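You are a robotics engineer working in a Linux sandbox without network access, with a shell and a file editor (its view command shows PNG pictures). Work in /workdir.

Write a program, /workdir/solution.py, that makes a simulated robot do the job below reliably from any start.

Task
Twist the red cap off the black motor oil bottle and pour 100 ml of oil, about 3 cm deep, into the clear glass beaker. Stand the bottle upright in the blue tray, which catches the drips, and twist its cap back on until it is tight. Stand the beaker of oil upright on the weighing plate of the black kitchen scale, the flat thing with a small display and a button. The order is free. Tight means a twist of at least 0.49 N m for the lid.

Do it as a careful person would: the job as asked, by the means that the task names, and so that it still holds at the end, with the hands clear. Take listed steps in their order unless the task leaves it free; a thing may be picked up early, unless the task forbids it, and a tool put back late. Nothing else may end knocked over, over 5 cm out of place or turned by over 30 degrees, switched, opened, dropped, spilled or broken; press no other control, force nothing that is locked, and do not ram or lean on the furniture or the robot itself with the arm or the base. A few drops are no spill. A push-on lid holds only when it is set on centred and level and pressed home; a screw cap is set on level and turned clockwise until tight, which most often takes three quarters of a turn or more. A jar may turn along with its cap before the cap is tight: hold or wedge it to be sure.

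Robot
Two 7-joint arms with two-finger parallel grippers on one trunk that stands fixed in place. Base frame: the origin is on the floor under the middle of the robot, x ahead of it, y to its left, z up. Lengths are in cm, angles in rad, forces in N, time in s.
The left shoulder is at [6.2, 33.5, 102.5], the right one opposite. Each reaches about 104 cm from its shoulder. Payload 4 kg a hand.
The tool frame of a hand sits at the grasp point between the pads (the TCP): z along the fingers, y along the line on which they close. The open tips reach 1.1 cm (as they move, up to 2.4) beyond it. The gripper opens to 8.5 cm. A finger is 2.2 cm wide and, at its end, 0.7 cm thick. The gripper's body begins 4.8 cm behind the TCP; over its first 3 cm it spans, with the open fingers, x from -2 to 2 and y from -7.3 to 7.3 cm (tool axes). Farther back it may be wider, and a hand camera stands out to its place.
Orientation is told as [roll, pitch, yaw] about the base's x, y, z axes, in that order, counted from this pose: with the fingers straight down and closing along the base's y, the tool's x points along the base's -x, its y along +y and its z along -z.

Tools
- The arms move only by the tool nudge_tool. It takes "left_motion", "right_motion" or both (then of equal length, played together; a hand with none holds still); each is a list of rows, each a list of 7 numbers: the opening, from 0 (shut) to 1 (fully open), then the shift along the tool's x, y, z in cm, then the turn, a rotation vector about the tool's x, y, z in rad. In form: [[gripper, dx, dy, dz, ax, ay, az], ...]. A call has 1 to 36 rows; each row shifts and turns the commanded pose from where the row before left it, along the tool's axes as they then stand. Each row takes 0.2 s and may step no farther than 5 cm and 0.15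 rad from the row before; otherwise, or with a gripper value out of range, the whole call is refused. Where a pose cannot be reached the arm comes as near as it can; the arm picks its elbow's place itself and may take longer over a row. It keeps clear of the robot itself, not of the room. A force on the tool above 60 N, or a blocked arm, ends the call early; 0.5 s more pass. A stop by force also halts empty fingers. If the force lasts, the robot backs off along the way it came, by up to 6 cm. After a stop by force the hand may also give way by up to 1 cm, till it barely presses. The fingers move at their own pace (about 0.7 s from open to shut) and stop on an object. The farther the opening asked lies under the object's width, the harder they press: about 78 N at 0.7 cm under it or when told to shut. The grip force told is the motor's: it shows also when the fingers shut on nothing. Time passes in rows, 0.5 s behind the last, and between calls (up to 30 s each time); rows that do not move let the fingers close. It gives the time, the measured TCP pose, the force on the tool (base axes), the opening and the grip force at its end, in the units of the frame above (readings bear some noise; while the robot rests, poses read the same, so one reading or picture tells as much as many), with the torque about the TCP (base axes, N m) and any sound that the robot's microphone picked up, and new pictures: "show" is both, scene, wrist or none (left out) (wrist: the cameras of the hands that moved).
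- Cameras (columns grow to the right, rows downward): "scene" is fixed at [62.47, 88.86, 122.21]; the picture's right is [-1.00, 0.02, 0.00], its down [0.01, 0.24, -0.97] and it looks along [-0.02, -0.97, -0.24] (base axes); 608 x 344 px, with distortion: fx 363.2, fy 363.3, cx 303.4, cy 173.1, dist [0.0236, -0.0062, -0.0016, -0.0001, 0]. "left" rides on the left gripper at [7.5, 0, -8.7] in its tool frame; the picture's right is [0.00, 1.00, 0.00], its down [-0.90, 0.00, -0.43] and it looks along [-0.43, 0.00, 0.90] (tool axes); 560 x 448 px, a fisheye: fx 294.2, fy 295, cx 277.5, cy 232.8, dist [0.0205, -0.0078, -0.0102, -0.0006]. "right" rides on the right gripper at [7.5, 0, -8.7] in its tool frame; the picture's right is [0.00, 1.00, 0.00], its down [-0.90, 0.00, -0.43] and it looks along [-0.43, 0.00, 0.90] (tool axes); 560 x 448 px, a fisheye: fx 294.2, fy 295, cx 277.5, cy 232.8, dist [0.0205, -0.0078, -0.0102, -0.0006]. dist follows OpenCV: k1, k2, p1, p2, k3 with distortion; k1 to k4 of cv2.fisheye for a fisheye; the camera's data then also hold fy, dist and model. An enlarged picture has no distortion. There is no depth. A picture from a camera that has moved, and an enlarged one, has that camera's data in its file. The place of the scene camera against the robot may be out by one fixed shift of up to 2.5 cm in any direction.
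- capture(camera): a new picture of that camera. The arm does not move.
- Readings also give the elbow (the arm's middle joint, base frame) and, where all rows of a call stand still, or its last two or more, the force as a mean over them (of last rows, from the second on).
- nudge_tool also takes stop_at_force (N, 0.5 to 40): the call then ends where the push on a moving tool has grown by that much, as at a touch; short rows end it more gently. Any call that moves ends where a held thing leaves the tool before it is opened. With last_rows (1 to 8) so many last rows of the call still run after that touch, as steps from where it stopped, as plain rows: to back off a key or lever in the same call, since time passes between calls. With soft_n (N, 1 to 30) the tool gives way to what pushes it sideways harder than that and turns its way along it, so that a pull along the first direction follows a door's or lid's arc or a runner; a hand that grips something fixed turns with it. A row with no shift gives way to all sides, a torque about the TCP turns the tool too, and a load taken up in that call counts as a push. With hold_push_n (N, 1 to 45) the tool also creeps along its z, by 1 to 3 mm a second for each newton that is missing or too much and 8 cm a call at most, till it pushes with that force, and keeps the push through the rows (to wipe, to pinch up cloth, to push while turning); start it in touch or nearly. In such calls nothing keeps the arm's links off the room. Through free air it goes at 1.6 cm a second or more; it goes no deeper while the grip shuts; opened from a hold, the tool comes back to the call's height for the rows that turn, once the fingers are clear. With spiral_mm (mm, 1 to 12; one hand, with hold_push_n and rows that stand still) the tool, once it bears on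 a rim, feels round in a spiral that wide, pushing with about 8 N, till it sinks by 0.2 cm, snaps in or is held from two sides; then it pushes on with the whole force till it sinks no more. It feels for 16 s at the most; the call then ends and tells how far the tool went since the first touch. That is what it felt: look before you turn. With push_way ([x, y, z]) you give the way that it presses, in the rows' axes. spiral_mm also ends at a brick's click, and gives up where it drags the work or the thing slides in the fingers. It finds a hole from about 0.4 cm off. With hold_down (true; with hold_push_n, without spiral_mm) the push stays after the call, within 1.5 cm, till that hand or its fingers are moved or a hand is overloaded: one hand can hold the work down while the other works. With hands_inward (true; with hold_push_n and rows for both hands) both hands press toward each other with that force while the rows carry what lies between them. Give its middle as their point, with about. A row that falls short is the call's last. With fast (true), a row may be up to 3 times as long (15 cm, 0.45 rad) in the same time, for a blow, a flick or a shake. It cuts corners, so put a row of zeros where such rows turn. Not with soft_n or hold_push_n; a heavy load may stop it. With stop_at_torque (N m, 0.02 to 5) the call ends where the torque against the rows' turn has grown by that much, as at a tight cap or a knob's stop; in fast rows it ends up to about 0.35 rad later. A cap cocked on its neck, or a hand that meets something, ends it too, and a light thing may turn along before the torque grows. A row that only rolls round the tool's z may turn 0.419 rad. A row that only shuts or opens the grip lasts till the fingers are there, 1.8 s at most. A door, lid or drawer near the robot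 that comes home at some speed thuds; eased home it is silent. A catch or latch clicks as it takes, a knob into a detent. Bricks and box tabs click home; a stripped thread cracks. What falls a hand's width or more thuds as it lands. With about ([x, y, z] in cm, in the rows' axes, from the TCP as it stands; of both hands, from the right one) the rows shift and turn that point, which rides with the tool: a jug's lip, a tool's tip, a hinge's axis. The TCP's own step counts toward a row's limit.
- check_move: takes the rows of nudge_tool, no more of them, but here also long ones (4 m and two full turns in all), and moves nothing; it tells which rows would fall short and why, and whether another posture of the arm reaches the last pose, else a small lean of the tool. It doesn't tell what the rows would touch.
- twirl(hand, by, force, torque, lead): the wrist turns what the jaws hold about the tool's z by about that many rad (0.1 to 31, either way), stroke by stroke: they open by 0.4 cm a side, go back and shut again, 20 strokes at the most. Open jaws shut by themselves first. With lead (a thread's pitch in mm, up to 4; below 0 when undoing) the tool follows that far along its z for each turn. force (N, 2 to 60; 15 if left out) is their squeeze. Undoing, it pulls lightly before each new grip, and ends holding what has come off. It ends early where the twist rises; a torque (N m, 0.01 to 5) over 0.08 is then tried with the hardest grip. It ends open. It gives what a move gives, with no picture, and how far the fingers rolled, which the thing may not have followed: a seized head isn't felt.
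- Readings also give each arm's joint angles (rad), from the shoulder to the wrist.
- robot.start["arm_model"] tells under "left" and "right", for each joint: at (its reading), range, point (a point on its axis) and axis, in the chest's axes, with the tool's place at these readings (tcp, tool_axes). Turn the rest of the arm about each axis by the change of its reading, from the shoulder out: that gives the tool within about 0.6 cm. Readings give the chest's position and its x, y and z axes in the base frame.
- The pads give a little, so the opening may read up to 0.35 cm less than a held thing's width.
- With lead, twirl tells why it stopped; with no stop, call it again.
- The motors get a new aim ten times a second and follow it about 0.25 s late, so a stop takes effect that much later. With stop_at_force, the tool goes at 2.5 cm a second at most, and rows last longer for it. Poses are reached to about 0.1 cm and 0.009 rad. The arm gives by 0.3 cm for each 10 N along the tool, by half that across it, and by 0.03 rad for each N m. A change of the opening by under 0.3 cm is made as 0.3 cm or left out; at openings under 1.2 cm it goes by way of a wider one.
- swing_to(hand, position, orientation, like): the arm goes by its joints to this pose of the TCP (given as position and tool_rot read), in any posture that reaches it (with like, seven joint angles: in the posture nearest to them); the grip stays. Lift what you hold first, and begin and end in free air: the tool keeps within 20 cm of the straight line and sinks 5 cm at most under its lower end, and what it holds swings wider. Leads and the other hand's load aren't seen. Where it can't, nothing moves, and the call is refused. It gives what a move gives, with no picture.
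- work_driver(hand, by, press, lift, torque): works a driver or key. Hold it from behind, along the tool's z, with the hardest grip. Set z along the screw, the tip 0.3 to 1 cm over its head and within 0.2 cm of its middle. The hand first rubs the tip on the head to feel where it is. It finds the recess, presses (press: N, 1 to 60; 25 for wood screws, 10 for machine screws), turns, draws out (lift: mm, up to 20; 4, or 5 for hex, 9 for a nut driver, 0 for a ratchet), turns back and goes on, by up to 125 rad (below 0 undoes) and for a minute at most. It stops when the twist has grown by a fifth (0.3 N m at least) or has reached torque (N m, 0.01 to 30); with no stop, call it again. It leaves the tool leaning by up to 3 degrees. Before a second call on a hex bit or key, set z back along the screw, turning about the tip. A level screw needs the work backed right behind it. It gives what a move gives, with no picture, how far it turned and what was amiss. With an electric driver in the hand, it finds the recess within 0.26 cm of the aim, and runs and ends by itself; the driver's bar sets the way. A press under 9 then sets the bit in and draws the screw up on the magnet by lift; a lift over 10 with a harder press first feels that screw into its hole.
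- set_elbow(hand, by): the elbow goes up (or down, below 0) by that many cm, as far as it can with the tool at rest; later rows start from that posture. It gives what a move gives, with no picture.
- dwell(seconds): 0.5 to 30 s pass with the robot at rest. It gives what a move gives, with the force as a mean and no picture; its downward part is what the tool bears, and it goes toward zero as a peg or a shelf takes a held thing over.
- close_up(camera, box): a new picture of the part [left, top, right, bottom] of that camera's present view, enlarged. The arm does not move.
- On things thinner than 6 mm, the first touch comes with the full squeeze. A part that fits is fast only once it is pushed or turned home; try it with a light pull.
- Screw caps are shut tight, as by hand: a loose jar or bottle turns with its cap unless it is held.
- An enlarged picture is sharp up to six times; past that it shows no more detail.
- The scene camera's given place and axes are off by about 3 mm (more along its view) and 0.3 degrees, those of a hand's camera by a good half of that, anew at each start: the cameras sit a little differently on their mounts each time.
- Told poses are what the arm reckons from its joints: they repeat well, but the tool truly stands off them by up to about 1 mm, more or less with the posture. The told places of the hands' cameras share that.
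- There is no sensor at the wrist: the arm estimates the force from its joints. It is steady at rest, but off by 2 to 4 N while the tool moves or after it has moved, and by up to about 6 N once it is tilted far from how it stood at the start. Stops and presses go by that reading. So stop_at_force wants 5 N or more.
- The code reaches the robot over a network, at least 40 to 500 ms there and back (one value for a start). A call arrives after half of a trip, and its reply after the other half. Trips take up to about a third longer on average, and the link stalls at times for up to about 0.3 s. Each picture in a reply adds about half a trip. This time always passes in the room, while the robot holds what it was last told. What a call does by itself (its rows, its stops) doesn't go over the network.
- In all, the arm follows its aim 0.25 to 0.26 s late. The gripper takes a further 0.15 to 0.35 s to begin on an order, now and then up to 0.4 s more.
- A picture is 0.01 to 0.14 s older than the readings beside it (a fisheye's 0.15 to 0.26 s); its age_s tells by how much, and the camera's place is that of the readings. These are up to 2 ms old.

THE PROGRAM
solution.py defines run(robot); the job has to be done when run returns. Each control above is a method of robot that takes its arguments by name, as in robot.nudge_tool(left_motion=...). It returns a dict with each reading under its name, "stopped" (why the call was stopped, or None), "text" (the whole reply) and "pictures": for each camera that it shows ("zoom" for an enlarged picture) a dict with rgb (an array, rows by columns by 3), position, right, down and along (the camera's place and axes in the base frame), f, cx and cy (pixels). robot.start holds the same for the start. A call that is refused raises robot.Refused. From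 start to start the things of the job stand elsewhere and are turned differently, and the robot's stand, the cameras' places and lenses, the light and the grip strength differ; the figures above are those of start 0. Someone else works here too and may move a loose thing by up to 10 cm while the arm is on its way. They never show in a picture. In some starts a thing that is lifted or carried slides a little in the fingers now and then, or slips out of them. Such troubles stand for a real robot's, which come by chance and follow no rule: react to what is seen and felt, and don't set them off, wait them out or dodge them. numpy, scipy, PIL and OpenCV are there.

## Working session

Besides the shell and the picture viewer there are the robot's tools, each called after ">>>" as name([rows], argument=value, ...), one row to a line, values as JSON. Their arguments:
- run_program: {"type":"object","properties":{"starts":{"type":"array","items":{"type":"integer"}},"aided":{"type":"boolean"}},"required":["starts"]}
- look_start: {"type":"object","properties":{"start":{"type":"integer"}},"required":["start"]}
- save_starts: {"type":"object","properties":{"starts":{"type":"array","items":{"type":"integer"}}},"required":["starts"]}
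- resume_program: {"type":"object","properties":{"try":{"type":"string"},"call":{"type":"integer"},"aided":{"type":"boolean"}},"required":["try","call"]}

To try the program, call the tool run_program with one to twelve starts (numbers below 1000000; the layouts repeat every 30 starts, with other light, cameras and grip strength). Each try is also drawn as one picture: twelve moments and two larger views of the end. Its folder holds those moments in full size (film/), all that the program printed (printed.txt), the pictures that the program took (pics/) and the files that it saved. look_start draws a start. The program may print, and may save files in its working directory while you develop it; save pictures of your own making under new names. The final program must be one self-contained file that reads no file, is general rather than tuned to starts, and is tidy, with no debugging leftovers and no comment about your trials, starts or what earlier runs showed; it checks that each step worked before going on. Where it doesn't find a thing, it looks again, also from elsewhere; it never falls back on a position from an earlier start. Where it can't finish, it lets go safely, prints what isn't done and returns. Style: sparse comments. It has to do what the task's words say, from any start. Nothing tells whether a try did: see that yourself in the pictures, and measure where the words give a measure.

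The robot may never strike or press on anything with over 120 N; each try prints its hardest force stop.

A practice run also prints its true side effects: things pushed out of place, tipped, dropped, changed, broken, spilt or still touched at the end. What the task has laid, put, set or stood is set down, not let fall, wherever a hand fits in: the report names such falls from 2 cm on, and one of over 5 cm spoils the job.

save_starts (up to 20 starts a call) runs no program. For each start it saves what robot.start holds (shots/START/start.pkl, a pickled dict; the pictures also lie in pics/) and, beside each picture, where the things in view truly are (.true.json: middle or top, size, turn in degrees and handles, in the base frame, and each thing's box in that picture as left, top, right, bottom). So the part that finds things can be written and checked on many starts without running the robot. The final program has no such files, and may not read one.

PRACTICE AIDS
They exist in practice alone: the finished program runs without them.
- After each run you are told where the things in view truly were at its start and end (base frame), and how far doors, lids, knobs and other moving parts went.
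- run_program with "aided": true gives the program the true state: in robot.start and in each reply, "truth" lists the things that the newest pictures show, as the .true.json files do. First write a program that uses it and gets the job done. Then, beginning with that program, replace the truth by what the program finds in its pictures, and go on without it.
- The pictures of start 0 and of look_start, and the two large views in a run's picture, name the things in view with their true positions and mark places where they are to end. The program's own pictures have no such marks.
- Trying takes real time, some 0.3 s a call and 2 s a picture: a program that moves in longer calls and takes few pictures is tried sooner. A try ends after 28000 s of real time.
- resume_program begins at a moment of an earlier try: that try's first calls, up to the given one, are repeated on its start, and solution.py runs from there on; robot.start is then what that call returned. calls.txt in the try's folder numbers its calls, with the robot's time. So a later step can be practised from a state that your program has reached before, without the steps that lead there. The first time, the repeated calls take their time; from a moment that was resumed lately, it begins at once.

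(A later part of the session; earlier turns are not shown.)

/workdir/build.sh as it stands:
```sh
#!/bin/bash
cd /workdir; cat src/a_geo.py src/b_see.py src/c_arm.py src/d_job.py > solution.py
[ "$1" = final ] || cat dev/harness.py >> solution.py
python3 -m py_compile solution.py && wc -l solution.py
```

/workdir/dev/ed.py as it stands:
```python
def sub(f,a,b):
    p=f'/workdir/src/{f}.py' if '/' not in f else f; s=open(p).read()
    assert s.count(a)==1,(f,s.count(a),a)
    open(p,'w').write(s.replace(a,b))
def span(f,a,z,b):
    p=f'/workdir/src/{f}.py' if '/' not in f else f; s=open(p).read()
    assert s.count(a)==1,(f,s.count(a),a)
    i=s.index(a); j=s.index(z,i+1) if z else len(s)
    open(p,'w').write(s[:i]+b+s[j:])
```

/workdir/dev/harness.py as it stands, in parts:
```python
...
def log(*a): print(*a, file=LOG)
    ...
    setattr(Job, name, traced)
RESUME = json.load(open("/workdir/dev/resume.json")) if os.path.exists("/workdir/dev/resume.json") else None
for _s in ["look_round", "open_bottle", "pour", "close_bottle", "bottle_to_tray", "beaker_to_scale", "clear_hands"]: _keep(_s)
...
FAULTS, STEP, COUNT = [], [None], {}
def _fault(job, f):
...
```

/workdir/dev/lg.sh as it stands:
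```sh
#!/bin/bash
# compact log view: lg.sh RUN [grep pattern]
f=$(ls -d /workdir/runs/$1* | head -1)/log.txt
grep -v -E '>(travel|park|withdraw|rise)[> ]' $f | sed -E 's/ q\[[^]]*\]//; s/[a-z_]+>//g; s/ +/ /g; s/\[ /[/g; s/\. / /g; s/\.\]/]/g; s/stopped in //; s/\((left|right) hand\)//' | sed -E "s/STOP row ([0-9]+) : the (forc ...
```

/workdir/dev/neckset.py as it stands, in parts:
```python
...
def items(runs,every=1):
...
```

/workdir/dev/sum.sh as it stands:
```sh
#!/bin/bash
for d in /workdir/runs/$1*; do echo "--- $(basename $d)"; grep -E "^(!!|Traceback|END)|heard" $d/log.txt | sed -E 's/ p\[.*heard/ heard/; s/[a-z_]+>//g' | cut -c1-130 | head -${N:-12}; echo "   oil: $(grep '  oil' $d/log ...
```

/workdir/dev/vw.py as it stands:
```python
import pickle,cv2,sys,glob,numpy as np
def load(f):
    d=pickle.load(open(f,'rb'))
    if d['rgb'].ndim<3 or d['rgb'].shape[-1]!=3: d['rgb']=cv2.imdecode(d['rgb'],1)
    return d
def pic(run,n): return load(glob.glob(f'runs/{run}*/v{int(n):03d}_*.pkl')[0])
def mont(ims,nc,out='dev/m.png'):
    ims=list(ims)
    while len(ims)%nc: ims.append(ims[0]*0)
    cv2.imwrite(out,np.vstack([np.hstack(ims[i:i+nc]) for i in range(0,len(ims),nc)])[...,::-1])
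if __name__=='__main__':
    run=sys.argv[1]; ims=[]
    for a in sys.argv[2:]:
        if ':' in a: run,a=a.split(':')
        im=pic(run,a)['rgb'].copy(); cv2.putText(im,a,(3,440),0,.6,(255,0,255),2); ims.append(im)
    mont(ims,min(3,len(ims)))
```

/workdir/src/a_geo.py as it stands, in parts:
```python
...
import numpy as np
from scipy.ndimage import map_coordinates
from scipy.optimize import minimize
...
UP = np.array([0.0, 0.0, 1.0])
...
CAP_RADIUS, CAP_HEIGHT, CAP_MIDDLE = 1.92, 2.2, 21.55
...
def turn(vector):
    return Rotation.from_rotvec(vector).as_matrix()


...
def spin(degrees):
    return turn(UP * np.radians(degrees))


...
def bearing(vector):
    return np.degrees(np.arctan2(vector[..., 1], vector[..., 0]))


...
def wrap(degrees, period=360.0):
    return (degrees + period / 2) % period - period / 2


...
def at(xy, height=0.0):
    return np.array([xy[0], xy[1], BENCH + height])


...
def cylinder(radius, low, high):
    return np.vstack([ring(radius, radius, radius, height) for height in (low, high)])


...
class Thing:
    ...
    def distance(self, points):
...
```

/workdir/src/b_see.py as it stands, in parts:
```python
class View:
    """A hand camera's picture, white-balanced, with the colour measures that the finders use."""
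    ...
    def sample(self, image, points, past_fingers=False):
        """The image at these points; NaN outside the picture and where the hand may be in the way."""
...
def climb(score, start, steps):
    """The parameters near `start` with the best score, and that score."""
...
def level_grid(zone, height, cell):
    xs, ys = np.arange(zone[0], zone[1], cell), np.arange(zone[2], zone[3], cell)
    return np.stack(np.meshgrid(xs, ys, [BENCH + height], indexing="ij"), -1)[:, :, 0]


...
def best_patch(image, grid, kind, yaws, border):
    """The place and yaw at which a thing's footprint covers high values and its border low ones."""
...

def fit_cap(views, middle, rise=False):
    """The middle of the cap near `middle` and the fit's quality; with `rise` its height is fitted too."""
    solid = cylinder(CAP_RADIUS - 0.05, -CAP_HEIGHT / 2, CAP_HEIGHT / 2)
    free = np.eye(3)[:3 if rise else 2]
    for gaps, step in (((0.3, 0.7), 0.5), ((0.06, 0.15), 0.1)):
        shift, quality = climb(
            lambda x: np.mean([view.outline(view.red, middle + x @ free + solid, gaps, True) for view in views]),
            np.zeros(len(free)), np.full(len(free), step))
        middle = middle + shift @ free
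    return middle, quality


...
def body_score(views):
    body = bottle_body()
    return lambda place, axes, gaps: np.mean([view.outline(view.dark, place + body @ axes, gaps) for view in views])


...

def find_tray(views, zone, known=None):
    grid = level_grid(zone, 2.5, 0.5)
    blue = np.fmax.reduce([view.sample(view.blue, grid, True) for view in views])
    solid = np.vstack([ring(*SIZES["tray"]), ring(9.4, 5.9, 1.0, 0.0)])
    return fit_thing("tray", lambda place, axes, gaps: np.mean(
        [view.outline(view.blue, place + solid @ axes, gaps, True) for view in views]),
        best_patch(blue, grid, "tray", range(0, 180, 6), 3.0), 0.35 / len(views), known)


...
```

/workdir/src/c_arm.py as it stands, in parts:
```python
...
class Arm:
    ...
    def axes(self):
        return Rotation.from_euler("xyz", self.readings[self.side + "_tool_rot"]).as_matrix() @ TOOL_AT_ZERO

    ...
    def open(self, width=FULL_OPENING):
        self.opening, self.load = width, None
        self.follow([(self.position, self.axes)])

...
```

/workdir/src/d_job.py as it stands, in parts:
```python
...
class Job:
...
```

```bash
cd /workdir && N=16 dev/sum.sh 033; grep -h "  screw_on" runs/033*/log.txt; W=130 dev/lg.sh 033_start90 | sed -n '/INJECT..*beaker_to/,$p' | grep -v -E "^#[0-9]+ (check|look (left|right) (survey|approach) *$)|find scale" | cut -c1-130 | sed -n '5,50p'
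```

```text
--- 033_start79
!! INJECT ['pour', 'route', 1, 'before', 'lose', 'right', 9.8]
!! FAILED something slipped out of the right hand
!! FAILED the beaker has slid in the left hand
!! INJECT ['beaker_to_scale', 'route', 3, 'before', 'drop', 'left', 6]
!! FAILED something slipped out of the left hand
!! FAILED the beaker has slid in the left hand
!! FAILED the beaker has slid in the left hand
END
   oil: 40 58 60 65 75 84 87 88 91 93 95 100 98 
--- 033_start90
!! INJECT ['close_bottle', 'screw_on', 1, 'before', 'set', 'TIGHT_NM', 0.02]
!! INJECT ['close_bottle', 'unscrew', 1, 'before', 'set', 'TIGHT_NM', 0.85]
!! FAILED the cap did not run true on the thread
!! FAILED the beaker has slid in the left hand
!! FAILED the beaker has slid in the left hand
!! INJECT ['beaker_to_scale', 'route', 5, 'before', 'drop', 'left', 6]
!! FAILED something slipped out of the left hand
END
   oil: 24 40 40 43 47 60 75 82 82 83 85 87 88 93 96 100 102 105 101 
--- 033_start91
!! INJECT ['close_bottle', 'stand_bottle', 1, 'before', 'lose', 'right', 9.8]
!! FAILED something slipped out of the right hand
!! INJECT ['beaker_to_scale', 'set_down', 1, 'before', 'drop', 'left', 6]
!! FAILED something slipped out of the left hand
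END
   oil: 12 20 20 22 31 42 44 45 54 65 70 65 72 79 82 82 84 86 88 88 93 100 95 
--- 033_start92
!! INJECT ['open_bottle', 'set_down', 2, 'before', 'drop', 'left', 3]
!! FAILED something slipped out of the left hand
!! INJECT ['close_bottle', 'seat_cap', 1, 'before', 'drop', 'left', 3]
!! FAILED something slipped out of the left hand
!! FAILED something slipped out of the right hand
!! FAILED the beaker has slid in the left hand
!! INJECT ['beaker_to_scale', 'route', 2, 'before', 'drop', 'left', 6]
!! FAILED something slipped out of the left hand
END
   oil: 38 54 56 57 59 70 79 83 84 85 86 89 91 95 98 100 102 100 
   screw_on 265.14968902115356
   screw_on 275.1635003471155
   screw_on 266.5199202926714
   screw_on 271.55456893345627
#444 t=569.9 L _fault n1 p[76.64 19.34 101.2 ] w6.64 F[-2 -1 0] T[0.06 -0.31 -0.11]
!! FAILED something slipped out of the left hand
== beaker_to_scale after call 447
 find beaker [76.95 18.65] yaw 0 err [-0.15 0.25]
 find beaker [76.9 18.65] yaw 0 err [-0.2 0.25]
#457 t=585.8 L move n1 p[72.93 19.43 97.99] w8.52 F[1 0 1] T[-0.09 -0.04 -0.39]
#458 t=591.2 L touch n24 p[76.93 18.59 92.26] w8.52 F[-2 -1 -1] T[0.15 -0.49 -0.22]
#459 t=592.5 L open n1 p[76.92 18.55 92.31] w6.96 F[-1 -1 -0] T[0.13 -0.5 -0.2 ]
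#460 look left carry beaker tool[-1.38 -0.09 2.22] tilt 0 yaw 175.0
 find_oil [76.93 18.75 85.38] [-0.17 0.15 0.38]
#461 t=595.1 L carry n8 p[77.98 21.28 95.31] w6.96 F[-1 -0 -1] T[0.03 -0.2 -0.08]
#462 look left carry beaker tool[-1.34 -0.06 2.25] tilt 0 yaw 178.0
 find_oil [78.01 21.43 88.64] [-0.19 0.13 0.64]
#463 t=597.4 L carry n6 p[79.59 25.64 94.91] w6.96 F[1 1 -3] T[-0.11 -0.27 -0.3 ]
#464 look left carry beaker tool[-1.35 -0.08 2.24] tilt 0 yaw -179.0
 find_oil [79.62 25.8 87.64] [-0.18 0.1 0.04]
#465 t=600.2 L carry n8 p[81.75 30.97 95.55] w6.96 F[-0 -1 -1] T[0.01 -0.16 -0.15]
#466 look left carry beaker tool[-1.36 -0.02 2.16] tilt 0 yaw -175.0
 find_oil [81.81 31.12 88.89] [-0.09 0.12 0.59]
#467 t=603.0 L touch n11 p[81.83 31.04 94.15] w6.96 F[-2 0 -1] T[-0.07 -0.44 -0.23] STOP 9 force
#470 look left beaker_to_scale
 find_oil [81.77 31.22 87.03] [-0.23 0.12 0.23]
== clear_hands after call 475
END
```

```bash
cd /workdir && grep -n -B7 -A9 "slipped out of the right" runs/033_start92/log.txt | sed -E 's/ q\[[^]]*\]//; s/[a-z_]+>//g; s/ +/ /g' | cut -c1-170
```

```text
510- cap_in_hand [ 59.9 0.16 106.89] err [0.1 0.06 0.29]
511- find tray [ 65.26 -22.81] yaw 170 err [ 0.26 -0.01] -0.2
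512-#345 t=413.8 R carry n12 p[ 61.18 -6.61 109.94] w3.89 F[-0. -1. -4.] T[ 0.06 -0.07 0.11]
513-#346 look right carry cap tool[-0.33 0.04 0.67] tilt 1 yaw 1.0
514- cap_in_hand [ 61.45 -6.57 109.52] err [0.15 0.03 0.32]
515- find tray [ 65.26 -22.81] yaw 170 err [ 0.26 -0.01] -0.2
516-#347 t=416.4 R carry n11 p[ 62.22 -11.16 112.53] w0.00 F[ 0. -0. 4.] T[0.02 0.04 0.23] STOP stopped in row 9 (right hand): the held thing left the tool; the commanded
517:!! FAILED something slipped out of the right hand
518-#348 t=417.6 L open n1 p[ 36.02 25.99 129.99] w8.52 F[-0. -1. 0.] T[ 0.09 -0.19 -0.02]
519-#349 t=419.4 R open n1 p[ 62.22 -11.15 112.52] w8.52 F[ 0. -1. 4.] T[0.07 0.02 0.24]
520-#350 t=421.2 R withdraw n6 p[ 57.59 -11.81 119.06] w8.52 F[ 0. -1. 2.] T[ 0.08 -0.02 0.15]
521-== bottle_to_tray after call 350
522-#351 t=423.8 R move n9 p[ 36. -26.07 129.94] w8.52 F[ 1. -2. 1.] T[ 0.23 -0.06 0.35]
523-#352 t=424.6 R move n1 p[ 36.05 -25.93 129.95] w8.52 F[ 0. -2. 1.] T[ 0.25 -0.12 0.32]
524-#353 look left survey
525-#354 look right survey
526- find bottle [62.33 -8.66] yaw 27 err [ 0.13 -0.06] 2.3
```

```bash
cd /workdir && cat >> dev/harness.py <<'EOF'
_route = Job.route
def _wall(s, arm, load, *a):
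    W = [x for x in FAULTS if x[1] == "wall" and STEP[0] == x[0]]
    if W and W[0][2] == "now":
        FAULTS.remove(W[0]); _fault(s, [0, 0, 0, 0, "drop", "right", 4])
    poses = _route(s, arm, load, *a)
    if W:
        for i, (p, R) in enumerate(poses):
            d = s.things["tray"].distance(at(p + (load.place - arm.position), -30))
            if d < W[0][2]:
                log("!! WALL", round(float(d), 1), "cross angle", round(float(wrap(bearing(p - poses[max(i - 1, 0)][0]) - load.yaw, 180)))); W[0][2] = "now"; return poses[:max(i + 1, 2)]
    return poses
Job.route = _wall
EOF
cat > dev/faults.json <<'EOF'
{"93": [["bottle_to_tray","wall",3,0]], "94": [["bottle_to_tray","wall",1.5,0]], "95": [["bottle_to_tray","wall",0,0]], "96": [["bottle_to_tray","wall",-1.5,0]],
 "97": [["bottle_to_tray","wall",2,0]], "98": [["bottle_to_tray","wall",0.5,0]], "99": [["bottle_to_tray","wall",-1,0]], "100": [["bottle_to_tray","wall",-3,0]]}
EOF
./build.sh
```

```text
1577 solution.py
```

>>> run_program(starts=[93,94,95,96,97,98,99,100], aided=true)

```text
start 93: the program ran to its end; ended at 560 s after 499 calls; force stops 0; side effects: oil bottle tipped; picture: runs/034_start93/film.png
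truly, at the start (base frame, cm): motor oil bottle middle [66.2, -14.5, 96.1], turned 14.0 degrees; lab beaker middle [69.4, -1.6, 89.7], turned 108.0 degrees; bolt tray top [54.0, -37.0, 85.2], turned -44.0 degrees; kitchen scale pan top [72.1, 24.0, 86.8], turned -90.0 degrees; lid middle [66.2, -14.5, 106.5], turned 14.0 degrees; kitchen scale tare button middle [61.7, 18.5, 86.9], slid to -0.0 (shut 0.0, open 0.2); blue bolt tray middle [54.0, -37.0, 87.0], turned -44.0 degrees
truly, at the end (base frame, cm): motor oil bottle middle [68.1, -16.9, 87.9], turned 136.0 degrees; lab beaker middle [72.2, 24.1, 91.5], turned 129.0 degrees; bolt tray top [53.6, -37.7, 85.2], turned -43.0 degrees; kitchen scale pan top [72.1, 24.0, 86.8], turned -90.0 degrees
truly, parts that move: kitchen scale tare button slides from 0 (shut) to 2 (open) mm: -0 at the start, -0 to -0 on the way, -0 at the end; vice jaw slides from 0 (shut) to 80 (open) mm: 0 at the start, 0 to 0 on the way, 0 at the end; vice screw bar turns from 0 (shut) to 200 (open) degrees: 0 at the start, 0 to 0 on the way, 0 at the end
Not done: standing the bottle in the tray (the bottle was not found).

start 94: the program ran to its end; ended at 622 s after 480 calls; force stops 0; side effects: oil bottle tipped; oil bottle/cap was dropped, not set down; oil bottle was dropped, not set down; picture: runs/034_start94/film.png
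truly, at the start (base frame, cm): motor oil bottle middle [54.4, -14.0, 96.1], turned 92.0 degrees; lab beaker middle [70.0, 6.5, 89.7], turned 120.0 degrees; bolt tray top [54.1, -31.7, 85.2], turned 12.0 degrees; kitchen scale pan top [76.8, 26.9, 86.8], turned -90.0 degrees; lid middle [54.4, -14.0, 106.5], turned 92.0 degrees; blue bolt tray middle [54.1, -31.7, 87.0], turned 12.0 degrees
truly, at the end (base frame, cm): motor oil bottle middle [48.0, -9.4, 87.9], turned 18.0 degrees; lab beaker middle [77.2, 27.1, 91.5], turned 138.0 degrees; bolt tray top [54.1, -31.7, 85.2], turned 13.0 degrees; kitchen scale pan top [76.8, 26.9, 86.8], turned -90.0 degrees
truly, parts that move: kitchen scale tare button slides from 0 (shut) to 2 (open) mm: -0 at the start, -0 to -0 on the way, -0 at the end; vice jaw slides from 0 (shut) to 80 (open) mm: 0 at the start, 0 to 0 on the way, 0 at the end; vice screw bar turns from 0 (shut) to 200 (open) degrees: 0 at the start, 0 to 0 on the way, 0 at the end
Not done: standing the bottle in the tray (the bottle was not found).

start 95: the program ran to its end; ended at 643 s after 461 calls; force stops 0; side effects: oil bottle tipped; picture: runs/034_start95/film.png
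truly, at the start (base frame, cm): motor oil bottle middle [51.6, -12.4, 96.1], turned -129.0 degrees; lab beaker middle [52.9, 4.2, 89.7], turned 9.0 degrees; bolt tray top [59.0, -37.4, 85.2], turned -165.0 degrees; kitchen scale pan top [60.4, 24.0, 86.8], turned -90.0 degrees; lid middle [51.6, -12.4, 106.5], turned -129.0 degrees; kitchen scale tare button middle [50.0, 18.5, 86.9], slid to -0.0 (shut 0.0, open 0.2); kitchen scale middle [58.6, 24.0, 85.9], turned -90.0 degrees
truly, at the end (base frame, cm): motor oil bottle middle [54.6, -17.1, 87.9], turned -159.0 degrees; lab beaker middle [60.2, 24.1, 91.5], turned 35.0 degrees; bolt tray top [59.0, -37.5, 85.2], turned -165.0 degrees; kitchen scale pan top [60.4, 24.0, 86.8], turned -90.0 degrees
truly, parts that move: kitchen scale tare button slides from 0 (shut) to 2 (open) mm: -0 at the start, -0 to -0 on the way, -0 at the end; vice jaw slides from 0 (shut) to 80 (open) mm: 0 at the start, 0 to 0 on the way, 0 at the end; vice screw bar turns from 0 (shut) to 200 (open) degrees: 0 at the start, 0 to 0 on the way, 0 at the end
Not done: standing the bottle in the tray (the bottle was not found).

start 96: the program ran to its end; ended at 577 s after 472 calls; force stops 0; side effects: oil bottle tipped; picture: runs/034_start96/film.png
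truly, at the start (base frame, cm): motor oil bottle middle [74.9, -5.6, 96.1], turned 49.0 degrees; lab beaker middle [71.0, 16.3, 89.7], turned 121.0 degrees; bolt tray top [63.2, -29.3, 85.2], turned 68.0 degrees; kitchen scale pan top [67.1, 34.0, 86.8], turned -90.0 degrees; kitchen scale tare button middle [56.7, 28.5, 86.9], slid to -0.0 (shut 0.0, open 0.2); lid middle [74.9, -5.6, 106.5], turned 49.0 degrees
truly, at the end (base frame, cm): motor oil bottle middle [65.0, -36.7, 90.8], turned 8.0 degrees; lab beaker middle [67.0, 34.2, 91.5], turned 135.0 degrees; kitchen scale pan top [67.1, 34.0, 86.8], turned -90.0 degrees
truly, parts that move: kitchen scale tare button slides from 0 (shut) to 2 (open) mm: -0 at the start, -0 to -0 on the way, -0 at the end; vice jaw slides from 0 (shut) to 80 (open) mm: 0 at the start, 0 to 0 on the way, 0 at the end; vice screw bar turns from 0 (shut) to 200 (open) degrees: 0 at the start, 0 to 0 on the way, 0 at the end
Not done: standing the bottle in the tray (the bottle was not found).

start 97: the program ran to its end; ended at 595 s after 473 calls; force stops 0; side effects: oil bottle tipped; picture: runs/034_start97/film.png
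truly, at the start (base frame, cm): motor oil bottle middle [68.9, -2.4, 96.1], turned -85.0 degrees; lab beaker middle [60.2, 12.6, 89.7], turned -16.0 degrees; bolt tray top [67.0, -32.7, 85.2], turned 49.0 degrees; kitchen scale pan top [76.5, 29.0, 86.8], turned -90.0 degrees; lid middle [68.9, -2.4, 106.5], turned -85.0 degrees
truly, at the end (base frame, cm): motor oil bottle middle [55.0, -14.3, 87.9], turned 49.0 degrees; lab beaker middle [76.6, 29.3, 91.5], turned 2.0 degrees; bolt tray top [67.0, -32.7, 85.2], turned 48.0 degrees; kitchen scale pan top [76.5, 29.0, 86.8], turned -90.0 degrees
truly, parts that move: kitchen scale tare button slides from 0 (shut) to 2 (open) mm: -0 at the start, -0 to -0 on the way, -0 at the end; vice jaw slides from 0 (shut) to 80 (open) mm: 0 at the start, 0 to 0 on the way, 0 at the end; vice screw bar turns from 0 (shut) to 200 (open) degrees: 0 at the start, 0 to 0 on the way, 0 at the end
Not done: standing the bottle in the tray (the bottle was not found).

start 98: the program ran to its end; ended at 543 s after 470 calls; force stops 0; side effects: oil bottle tipped; picture: runs/034_start98/film.png
truly, at the start (base frame, cm): motor oil bottle middle [55.1, -11.5, 96.1], turned -77.0 degrees; lab beaker middle [58.4, 18.5, 89.7], turned -92.0 degrees; bolt tray top [63.7, -32.2, 85.2], turned 87.0 degrees; kitchen scale pan top [72.0, 34.0, 86.8], turned -90.0 degrees; lid middle [55.1, -11.5, 106.5], turned -77.0 degrees; kitchen scale tare button middle [61.6, 28.5, 86.9], slid to -0.0 (shut 0.0, open 0.2)
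truly, at the end (base frame, cm): motor oil bottle middle [57.9, -4.5, 87.9], turned -9.0 degrees; lab beaker middle [71.3, 34.2, 91.5], turned -75.0 degrees; bolt tray top [63.7, -32.3, 85.2], turned 87.0 degrees; kitchen scale pan top [72.0, 34.0, 86.8], turned -90.0 degrees
truly, parts that move: kitchen scale tare button slides from 0 (shut) to 2 (open) mm: -0 at the start, -0 to -0 on the way, -0 at the end; vice jaw slides from 0 (shut) to 80 (open) mm: 0 at the start, 0 to 0 on the way, 0 at the end; vice screw bar turns from 0 (shut) to 200 (open) degrees: 0 at the start, 0 to 0 on the way, 0 at the end
Not done: standing the bottle in the tray (the bottle was not found).

start 99: the program ran to its end; ended at 601 s after 476 calls; force stops 0; side effects: oil bottle tipped; picture: runs/034_start99/film.png
truly, at the start (base frame, cm): motor oil bottle middle [56.9, -2.5, 96.1], turned 92.0 degrees; lab beaker middle [65.5, 11.6, 89.7], turned -46.0 degrees; bolt tray top [60.1, -40.7, 85.2], turned 135.0 degrees; kitchen scale pan top [73.1, 29.0, 86.8], turned -90.0 degrees; lid middle [56.9, -2.5, 106.5], turned 92.0 degrees; kitchen scale tare button middle [62.7, 23.5, 86.9], slid to -0.0 (shut 0.0, open 0.2)
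truly, at the end (base frame, cm): motor oil bottle middle [50.6, -48.1, 89.0], turned 101.0 degrees; lab beaker middle [73.1, 29.4, 91.5], turned -29.0 degrees; bolt tray top [64.5, -39.2, 85.2], turned 135.0 degrees; kitchen scale pan top [73.1, 29.0, 86.8], turned -90.0 degrees
truly, parts that move: kitchen scale tare button slides from 0 (shut) to 2 (open) mm: -0 at the start, -0 to -0 on the way, -0 at the end; vice jaw slides from 0 (shut) to 80 (open) mm: 0 at the start, 0 to 0 on the way, 0 at the end; vice screw bar turns from 0 (shut) to 200 (open) degrees: 0 at the start, 0 to 0 on the way, 0 at the end
Not done: standing the bottle in the tray (the bottle was not found).

start 100: the program ran to its end; ended at 541 s after 470 calls; force stops 0; side effects: oil bottle tipped; picture: runs/034_start100/film.png
truly, at the start (base frame, cm): motor oil bottle middle [59.3, -15.0, 96.1], turned 114.0 degrees; lab beaker middle [61.8, 15.1, 89.7], turned 119.0 degrees; bolt tray top [48.0, -34.8, 85.2], turned 74.0 degrees; kitchen scale pan top [59.0, 34.0, 86.8], turned -90.0 degrees; lid middle [59.3, -15.0, 106.5], turned 114.0 degrees; kitchen scale tare button middle [48.6, 28.5, 86.9], slid to -0.0 (shut 0.0, open 0.2)
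truly, at the end (base frame, cm): motor oil bottle middle [45.0, -41.5, 94.0], turned -116.0 degrees; lab beaker middle [59.5, 33.7, 91.5], turned 138.0 degrees; bolt tray top [47.9, -36.1, 85.2], turned 73.0 degrees; kitchen scale pan top [59.0, 34.0, 86.8], turned -90.0 degrees; lid middle [41.7, -51.0, 97.0], turned -154.0 degrees
truly, parts that move: kitchen scale tare button slides from 0 (shut) to 2 (open) mm: -0 at the start, -0 to -0 on the way, -0 at the end; vice jaw slides from 0 (shut) to 80 (open) mm: 0 at the start, 0 to 0 on the way, 0 at the end; vice screw bar turns from 0 (shut) to 200 (open) degrees: 0 at the start, 0 to 0 on the way, 0 at the end
Not done: standing the bottle in the tray (the bottle was not found).
```

```bash
cd /workdir && cat > dev/t9.py <<'EOF'
import sys,glob,re; sys.path.insert(0,'/workdir/dev')
from vw import *
def first_pair(dd):
    L=open(dd+'/log.txt').read(); L=L[L.index('!! WALL'):]
    return [int(x) for x in re.findall(r'#(\d+) look \w+ bottle_to_tray>survey',L)[:6]], int(re.search(r'== bottle_to_tray after call (\d+)',L)[1])
if __name__=='__main__':
  ims=[]
  for dd in sorted(glob.glob('runs/034*')):
    ns,c=first_pair(dd); p=pic(dd[5:],ns[1]); print(dd,ns[:2],c,[{k:v for k,v in t.items() if k in('name','centre','tilt','yaw','axes','up')} for t in p['truth'] if t['name'] in('motor oil bottle',)])
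    im=p['rgb'][20:300,90:470].copy(); cv2.putText(im,dd[-3:],(3,20),0,.6,(255,0,255),2); ims.append(im)
  mont(ims,4); print([t for t in p['truth'] if 'oil' in t['name']])
EOF
python3 dev/t9.py; grep -h WALL runs/034*/log.txt
```

```text
runs/034_start100 [302, 303] 299 [{'name': 'motor oil bottle', 'centre': [45.0, -41.5, 94.0], 'yaw': -116.0, 'tilt': 73}]
runs/034_start93 [331, 332] 328 [{'name': 'motor oil bottle', 'centre': [68.1, -16.9, 87.9], 'yaw': 136.0, 'tilt': 90}]
runs/034_start94 [312, 313] 309 [{'name': 'motor oil bottle', 'centre': [48.0, -9.4, 87.9], 'yaw': 18.0, 'tilt': 90}]
runs/034_start95 [293, 294] 290 [{'name': 'motor oil bottle', 'centre': [54.6, -17.1, 87.9], 'yaw': -159.0, 'tilt': 90}]
runs/034_start96 [304, 305] 301 [{'name': 'motor oil bottle', 'centre': [65.0, -36.7, 90.8], 'yaw': 8.0, 'tilt': 81}]
runs/034_start97 [303, 304] 300 [{'name': 'motor oil bottle', 'centre': [55.0, -14.3, 87.9], 'yaw': 49.0, 'tilt': 90}]
runs/034_start98 [300, 301] 297 [{'name': 'motor oil bottle', 'centre': [57.9, -4.5, 87.9], 'yaw': -9.0, 'tilt': 90}]
runs/034_start99 [308, 309] 305 [{'name': 'motor oil bottle', 'centre': [50.6, -48.1, 89.0], 'yaw': 101.0, 'tilt': 105}]
[{'name': 'motor oil bottle', 'centre': [50.6, -48.1, 89.0], 'size': [11.7, 5.8, 22.3], 'yaw': 101.0, 'tilt': 105, 'foot_top_z': [82.8, 95.2]}]
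!! WALL -3.4 cross angle 22
!! WALL 2.8 cross angle -10
!! WALL 0.7 cross angle 50
!! WALL -0.4 cross angle 62
!! WALL -2.0 cross angle 41
!! WALL 1.1 cross angle 52
!! WALL 0.4 cross angle 38
!! WALL -1.3 cross angle -13
```

View /workdir/dev/m.png

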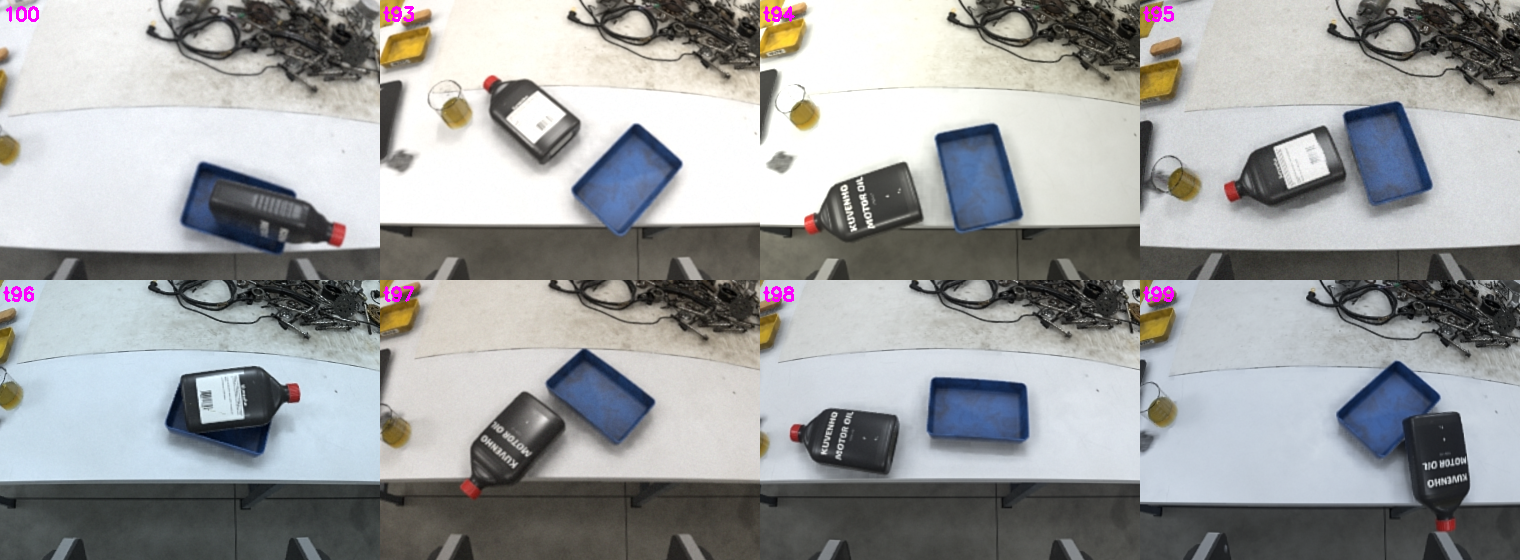

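```bash
cd /workdir && cat > /tmp/e.py <<'EOF'
import sys; sys.path.insert(0,'/workdir/dev')
from ed import *
sub('b_see','''def fit_cap(views, middle, rise=False):
    """The middle of the cap near `middle` and the fit's quality; with `rise` its height is fitted too."""
    solid = cylinder(CAP_RADIUS - 0.05, -CAP_HEIGHT / 2, CAP_HEIGHT / 2)
''','''def fit_cap(views, middle, rise=False, axes=np.eye(3)):
    """The middle of the cap near `middle` and the fit's quality; with `rise` its height is fitted too."""
    solid = cylinder(CAP_RADIUS - 0.05, -CAP_HEIGHT / 2, CAP_HEIGHT / 2) @ axes.T
''')
sub('b_see','''def find_tray(''','''def find_fallen_bottle(views, zone):
    """The middle of the cap of the closed bottle that has toppled, and the bottle's axes."""
    def cap_at(height):
        grid = level_grid(zone, height, 0.5)
        red = np.min([np.nan_to_num(view.sample(view.red, grid, True)) for view in views], axis=0)
        return fit_cap(views, at(best_patch(red, grid, "cap", [0.0], 2.0), height), rise=True)

    def lying(heading, slope, roll):
        return spin(heading) @ turn([0, np.radians(90 - slope), 0]) @ spin(roll)

    def rating(pose, gaps=(1.0,)):
        return score(middle - CAP_MIDDLE * lying(*pose)[:, 2], lying(*pose).T, gaps)

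    score = body_score(views)
    middle, cap_quality = max(map(cap_at, range(2, 21, 3)), key=lambda fit: fit[1])
    pose = max(itertools.product(range(0, 360, 6), range(-15, 61, 15), (0, 90)), key=rating)
    pose, quality = climb(lambda x: rating(x, (0.3, 0.7)), pose, (3, 5, 10))
    print(round(cap_quality, 2), round(quality, 2), pose.round(), end=" ")
    if min(cap_quality, quality) < 0.25:
        return None
    return fit_cap(views, middle, True, lying(*pose))[0], lying(*pose)


def find_tray(''')
EOF
python3 /tmp/e.py; cat > dev/t10.py <<'EOF'
import sys,glob,time; sys.path.insert(0,'/workdir/dev')
exec(open('src/a_geo.py').read()+open('src/b_see.py').read())
from t9 import *
np.set_printoptions(precision=1,suppress=True)
for dd in sorted(glob.glob('runs/034*')):
    ns,c=first_pair(dd)
    for i in (0,2):
        P=[pic(dd[5:],n) for n in ns[i:i+2]]; t=[t for t in P[1]['truth'] if t['name']=='motor oil bottle'][0]
        t0=time.time(); print(dd[9:],end=' '); r=find_fallen_bottle([View(p) for p in P],(30,90,-65,25))
        if r: print(r[0],'centre err',r[0]-10.4*r[1][:,2]-t['centre'],'yaw',t['yaw'],'slope',90-t['tilt'],f'{time.time()-t0:.1f}s')
        else: print(None)
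EOF
python3 dev/t10.py
```

```text
start100 0.03 0.11 [344.  18.   9.] None
start100 0.03 0.1 [243.  31.  91.] None
start93 0.13 0.49 [46.  1. 84.] None
start93 0.19 0.63 [48.  6. 80.] None
start94 0.21 0.46 [107.   2.  99.] None
start94 0.21 0.47 [108.  -1.  84.] None
start95 0.27 0.64 [110.  -3.  94.] [51.3 -7.6 87.9] centre err [ 0.3 -0.2  0.6] yaw -159.0 slope 0 1.2s
start95 0.25 0.63 [111.  -0.  86.] [51.2 -7.6 88. ] centre err [ 0.3 -0.2  0.2] yaw -159.0 slope 0 1.2s
start96 0.14 0.37 [273.  11. 112.] None
start96 0.21 0.42 [274.  10. 104.] None
start97 0.26 0.48 [139.   1.  88.] [47.3 -7.5 88.1] centre err [ 0.1 -0.  -0.1] yaw 49.0 slope 0 1.2s
start97 0.15 0.48 [140.  19.  89.] None
start98 0.18 0.71 [81. -0. 87.] None
start98 0.2 0.77 [81. -1. 85.] None
start99 0.16 0.45 [186.  -5.  98.] None
start99 0.18 0.3 [184.  -4. -23.] None
```

```bash
cd /workdir && cat > /tmp/e.py <<'EOF'
import sys; sys.path.insert(0,'/workdir/dev')
from ed import *
span('b_see','def find_fallen_bottle','def find_tray(','''def find_fallen_bottle(views, zone):
    """The middle of the cap of the closed bottle that has toppled, and the bottle's axes."""
    def lying(heading, slope, roll):
        return spin(heading) @ turn([0, np.radians(90 - slope), 0]) @ spin(roll)

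    def rating(pose, gaps=(1.0,)):
        return score(middle - CAP_MIDDLE * lying(*pose)[:, 2], lying(*pose).T, gaps)

    grid = level_grid(zone, 0.0, 0.5)
    middle = at(max((spot + height * UP for spot in ()), default=(0, 0)))
    heights = np.arange(1.0, 23, 0.5)
    red = np.array([np.mean([np.nan_to_num(view.sample(view.red, grid + height * UP, True)) for view in views], axis=0)
                    for height in heights])
    level, row, column = np.unravel_index(gaussian_filter(red, 2.0).argmax(), red.shape)
    middle, score = grid[row, column] + heights[level] * UP, body_score(views)
    print(middle, end=" ")
    middle = fit_cap(views, middle, rise=True)[0]
    pose = max(itertools.product(range(0, 360, 6), range(-15, 61, 15), (0, 90)), key=rating)
    pose, quality = climb(lambda x: rating(x, (0.3, 0.7)), pose, (3, 5, 10))
    middle, cap_quality = fit_cap(views, middle, True, lying(*pose))
    print(round(cap_quality, 2), round(quality, 2), pose.round(), end=" ")
    return (middle, lying(*pose)) if min(cap_quality, quality) >= 0.15 else None


''')
sub('b_see','''    middle = at(max((spot + height * UP for spot in ()), default=(0, 0)))
''','')
sub('a_geo','import map_coordinates','import gaussian_filter, map_coordinates')
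EOF
python3 /tmp/e.py; sed -i 's/for i in (0,2):/for i in (0,):/; s/ns\[i:i+2\]/ns[1::2]/' dev/t10.py; python3 dev/t10.py
```

```text
start100 [ 41.  -51.   97.5] 0.25 0.24 [250.  16.  79.] [ 41.5 -50.9  97.3] centre err [-0.  -0.   0.5] yaw -116.0 slope 17 1.3s
start93 [ 50.   24.5 104.5] 0.11 0.12 [268.  44.  89.] None
start94 [ 49.5  24.5 104.5] 0.1 0.06 [212.  46.  90.] None
start95 [ 46.5  24.5 104.5] 0.1 0.16 [135.  57.  20.] None
start96 [ 66. -47.  93.] 0.29 0.39 [276.   5.  96.] [ 66.1 -46.7  92.4] centre err [0.1 0.3 0.7] yaw 8.0 slope 9 1.2s
start97 [ 52.5  24.5 107.5] 0.11 0.14 [281.  36.  56.] None
start98 [60.   7.5 86. ] 0.24 0.81 [81. -1. 89.] [59.4  5.8 87.7] centre err [-0.3  0.1 -0.1] yaw -9.0 slope 0 1.1s
start99 [ 40.5 -49.5  86. ] 0.28 0.48 [190. -14.  87.] [ 40.8 -49.6  86.4] centre err [ 0.1  0.2 -0.1] yaw 101.0 slope -15 1.1s
```

```bash
cd /workdir && sed -i 's/ns\[1::2\]/ns/' dev/t10.py; python3 dev/t10.py; sed -i 's/gaussian_filter(red, 2.0).argmax()/(gaussian_filter(red, 2.0) - gaussian_filter(red, 6.0)).argmax()/' src/b_see.py; echo; python3 dev/t10.py; sed -i 's/for n in ns\]/for n in ns[1::2]]/' dev/t10.py; echo; python3 dev/t10.py
```

```text
start100 [ 41.  -51.   97.5] 0.11 0.24 [232.  38.   8.] None
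start93 [75.5 -9.  89. ] 0.23 0.56 [48.  6. 81.] [75.7 -9.3 88. ] centre err [ 0.6 -0.1 -1. ] yaw 136.0 slope 0 2.2s
start94 [45.   0.5 89. ] 0.23 0.43 [107.   1.  98.] [45.1  0.5 88.8] centre err [ 0.2 -0.   0.7] yaw 18.0 slope 0 2.0s
start95 [51.  -7.5 88.5] 0.33 0.6 [110.  -1.  93.] [51.2 -7.6 88. ] centre err [ 0.3 -0.2  0.3] yaw -159.0 slope 0 2.2s
start96 [ 66.  -47.   93.5] 0.22 0.4 [274.   9. 107.] [ 66.3 -47.   92.1] centre err [ 0.6 -0.1 -0.4] yaw 8.0 slope 9 2.2s
start97 [47.5 -7.5 88. ] 0.29 0.5 [139.  -0.  87.] [47.3 -7.5 88.1] centre err [0.2 0.  0.2] yaw 49.0 slope 0 2.1s
start98 [59.  6. 89.] 0.27 0.74 [81.  0. 86.] [59.5  5.8 87.8] centre err [-0.1  0.1 -0.2] yaw -9.0 slope 0 2.0s
start99 [ 40.5 -49.5  86. ] 0.21 0.4 [188.  -9.  99.] [ 40.7 -49.5  86.9] centre err [ 0.2  0.1 -0.6] yaw 101.0 slope -15 2.0s

start100 [ 41.  -51.   97.5] 0.11 0.24 [232.  38.   8.] None
start93 [75.5 -9.  89. ] 0.23 0.56 [48.  6. 81.] [75.7 -9.3 88. ] centre err [ 0.6 -0.1 -1. ] yaw 136.0 slope 0 2.2s
start94 [45.   0.5 89. ] 0.23 0.43 [107.   1.  98.] [45.1  0.5 88.8] centre err [ 0.2 -0.   0.7] yaw 18.0 slope 0 2.1s
start95 [51.  -7.5 88.5] 0.33 0.6 [110.  -1.  93.] [51.2 -7.6 88. ] centre err [ 0.3 -0.2  0.3] yaw -159.0 slope 0 1.9s
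start96 [ 66.  -47.   93.5] 0.22 0.4 [274.   9. 107.] [ 66.3 -47.   92.1] centre err [ 0.6 -0.1 -0.4] yaw 8.0 slope 9 2.3s
start97 [47.5 -7.5 88. ] 0.29 0.5 [139.  -0.  87.] [47.3 -7.5 88.1] centre err [0.2 0.  0.2] yaw 49.0 slope 0 2.2s
start98 [59.  6. 89.] 0.27 0.74 [81.  0. 86.] [59.5  5.8 87.8] centre err [-0.1  0.1 -0.2] yaw -9.0 slope 0 2.2s
start99 [ 40.5 -49.5  86. ] 0.21 0.4 [188.  -9.  99.] [ 40.7 -49.5  86.9] centre err [ 0.2  0.1 -0.6] yaw 101.0 slope -15 2.2s

start100 [ 41.  -51.   97.5] 0.25 0.24 [250.  16.  79.] [ 41.5 -50.9  97.3] centre err [-0.  -0.   0.5] yaw -116.0 slope 17 1.2s
start93 [75.5 -9.  89. ] 0.23 0.76 [47.  1. 89.] [75.6 -9.4 88. ] centre err [ 0.3 -0.1 -0.1] yaw 136.0 slope 0 1.2s
start94 [44.5  2.  86. ] 0.27 0.54 [108.   0.  88.] [44.7  0.7 87.8] centre err [-0.2  0.2 -0.1] yaw 18.0 slope 0 1.2s
start95 [51.  -7.  87.5] 0.31 0.66 [110.  -2.  90.] [51.1 -7.6 88. ] centre err [ 0.2 -0.3  0.4] yaw -159.0 slope 0 1.1s
start96 [ 66. -47.  93.] 0.29 0.39 [276.   5.  96.] [ 66.1 -46.7  92.4] centre err [0.1 0.3 0.7] yaw 8.0 slope 9 1.2s
start97 [47.5 -7.  86.5] 0.34 0.61 [139.   0.  89.] [47.4 -7.5 88.2] centre err [0.3 0.  0.2] yaw 49.0 slope 0 1.1s
start98 [60.   7.5 86. ] 0.24 0.81 [81. -1. 89.] [59.4  5.8 87.7] centre err [-0.3  0.1 -0.1] yaw -9.0 slope 0 1.2s
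start99 [ 40.5 -49.5  86. ] 0.28 0.48 [190. -14.  87.] [ 40.8 -49.6  86.4] centre err [ 0.1  0.2 -0.1] yaw 101.0 slope -15 1.1s
```

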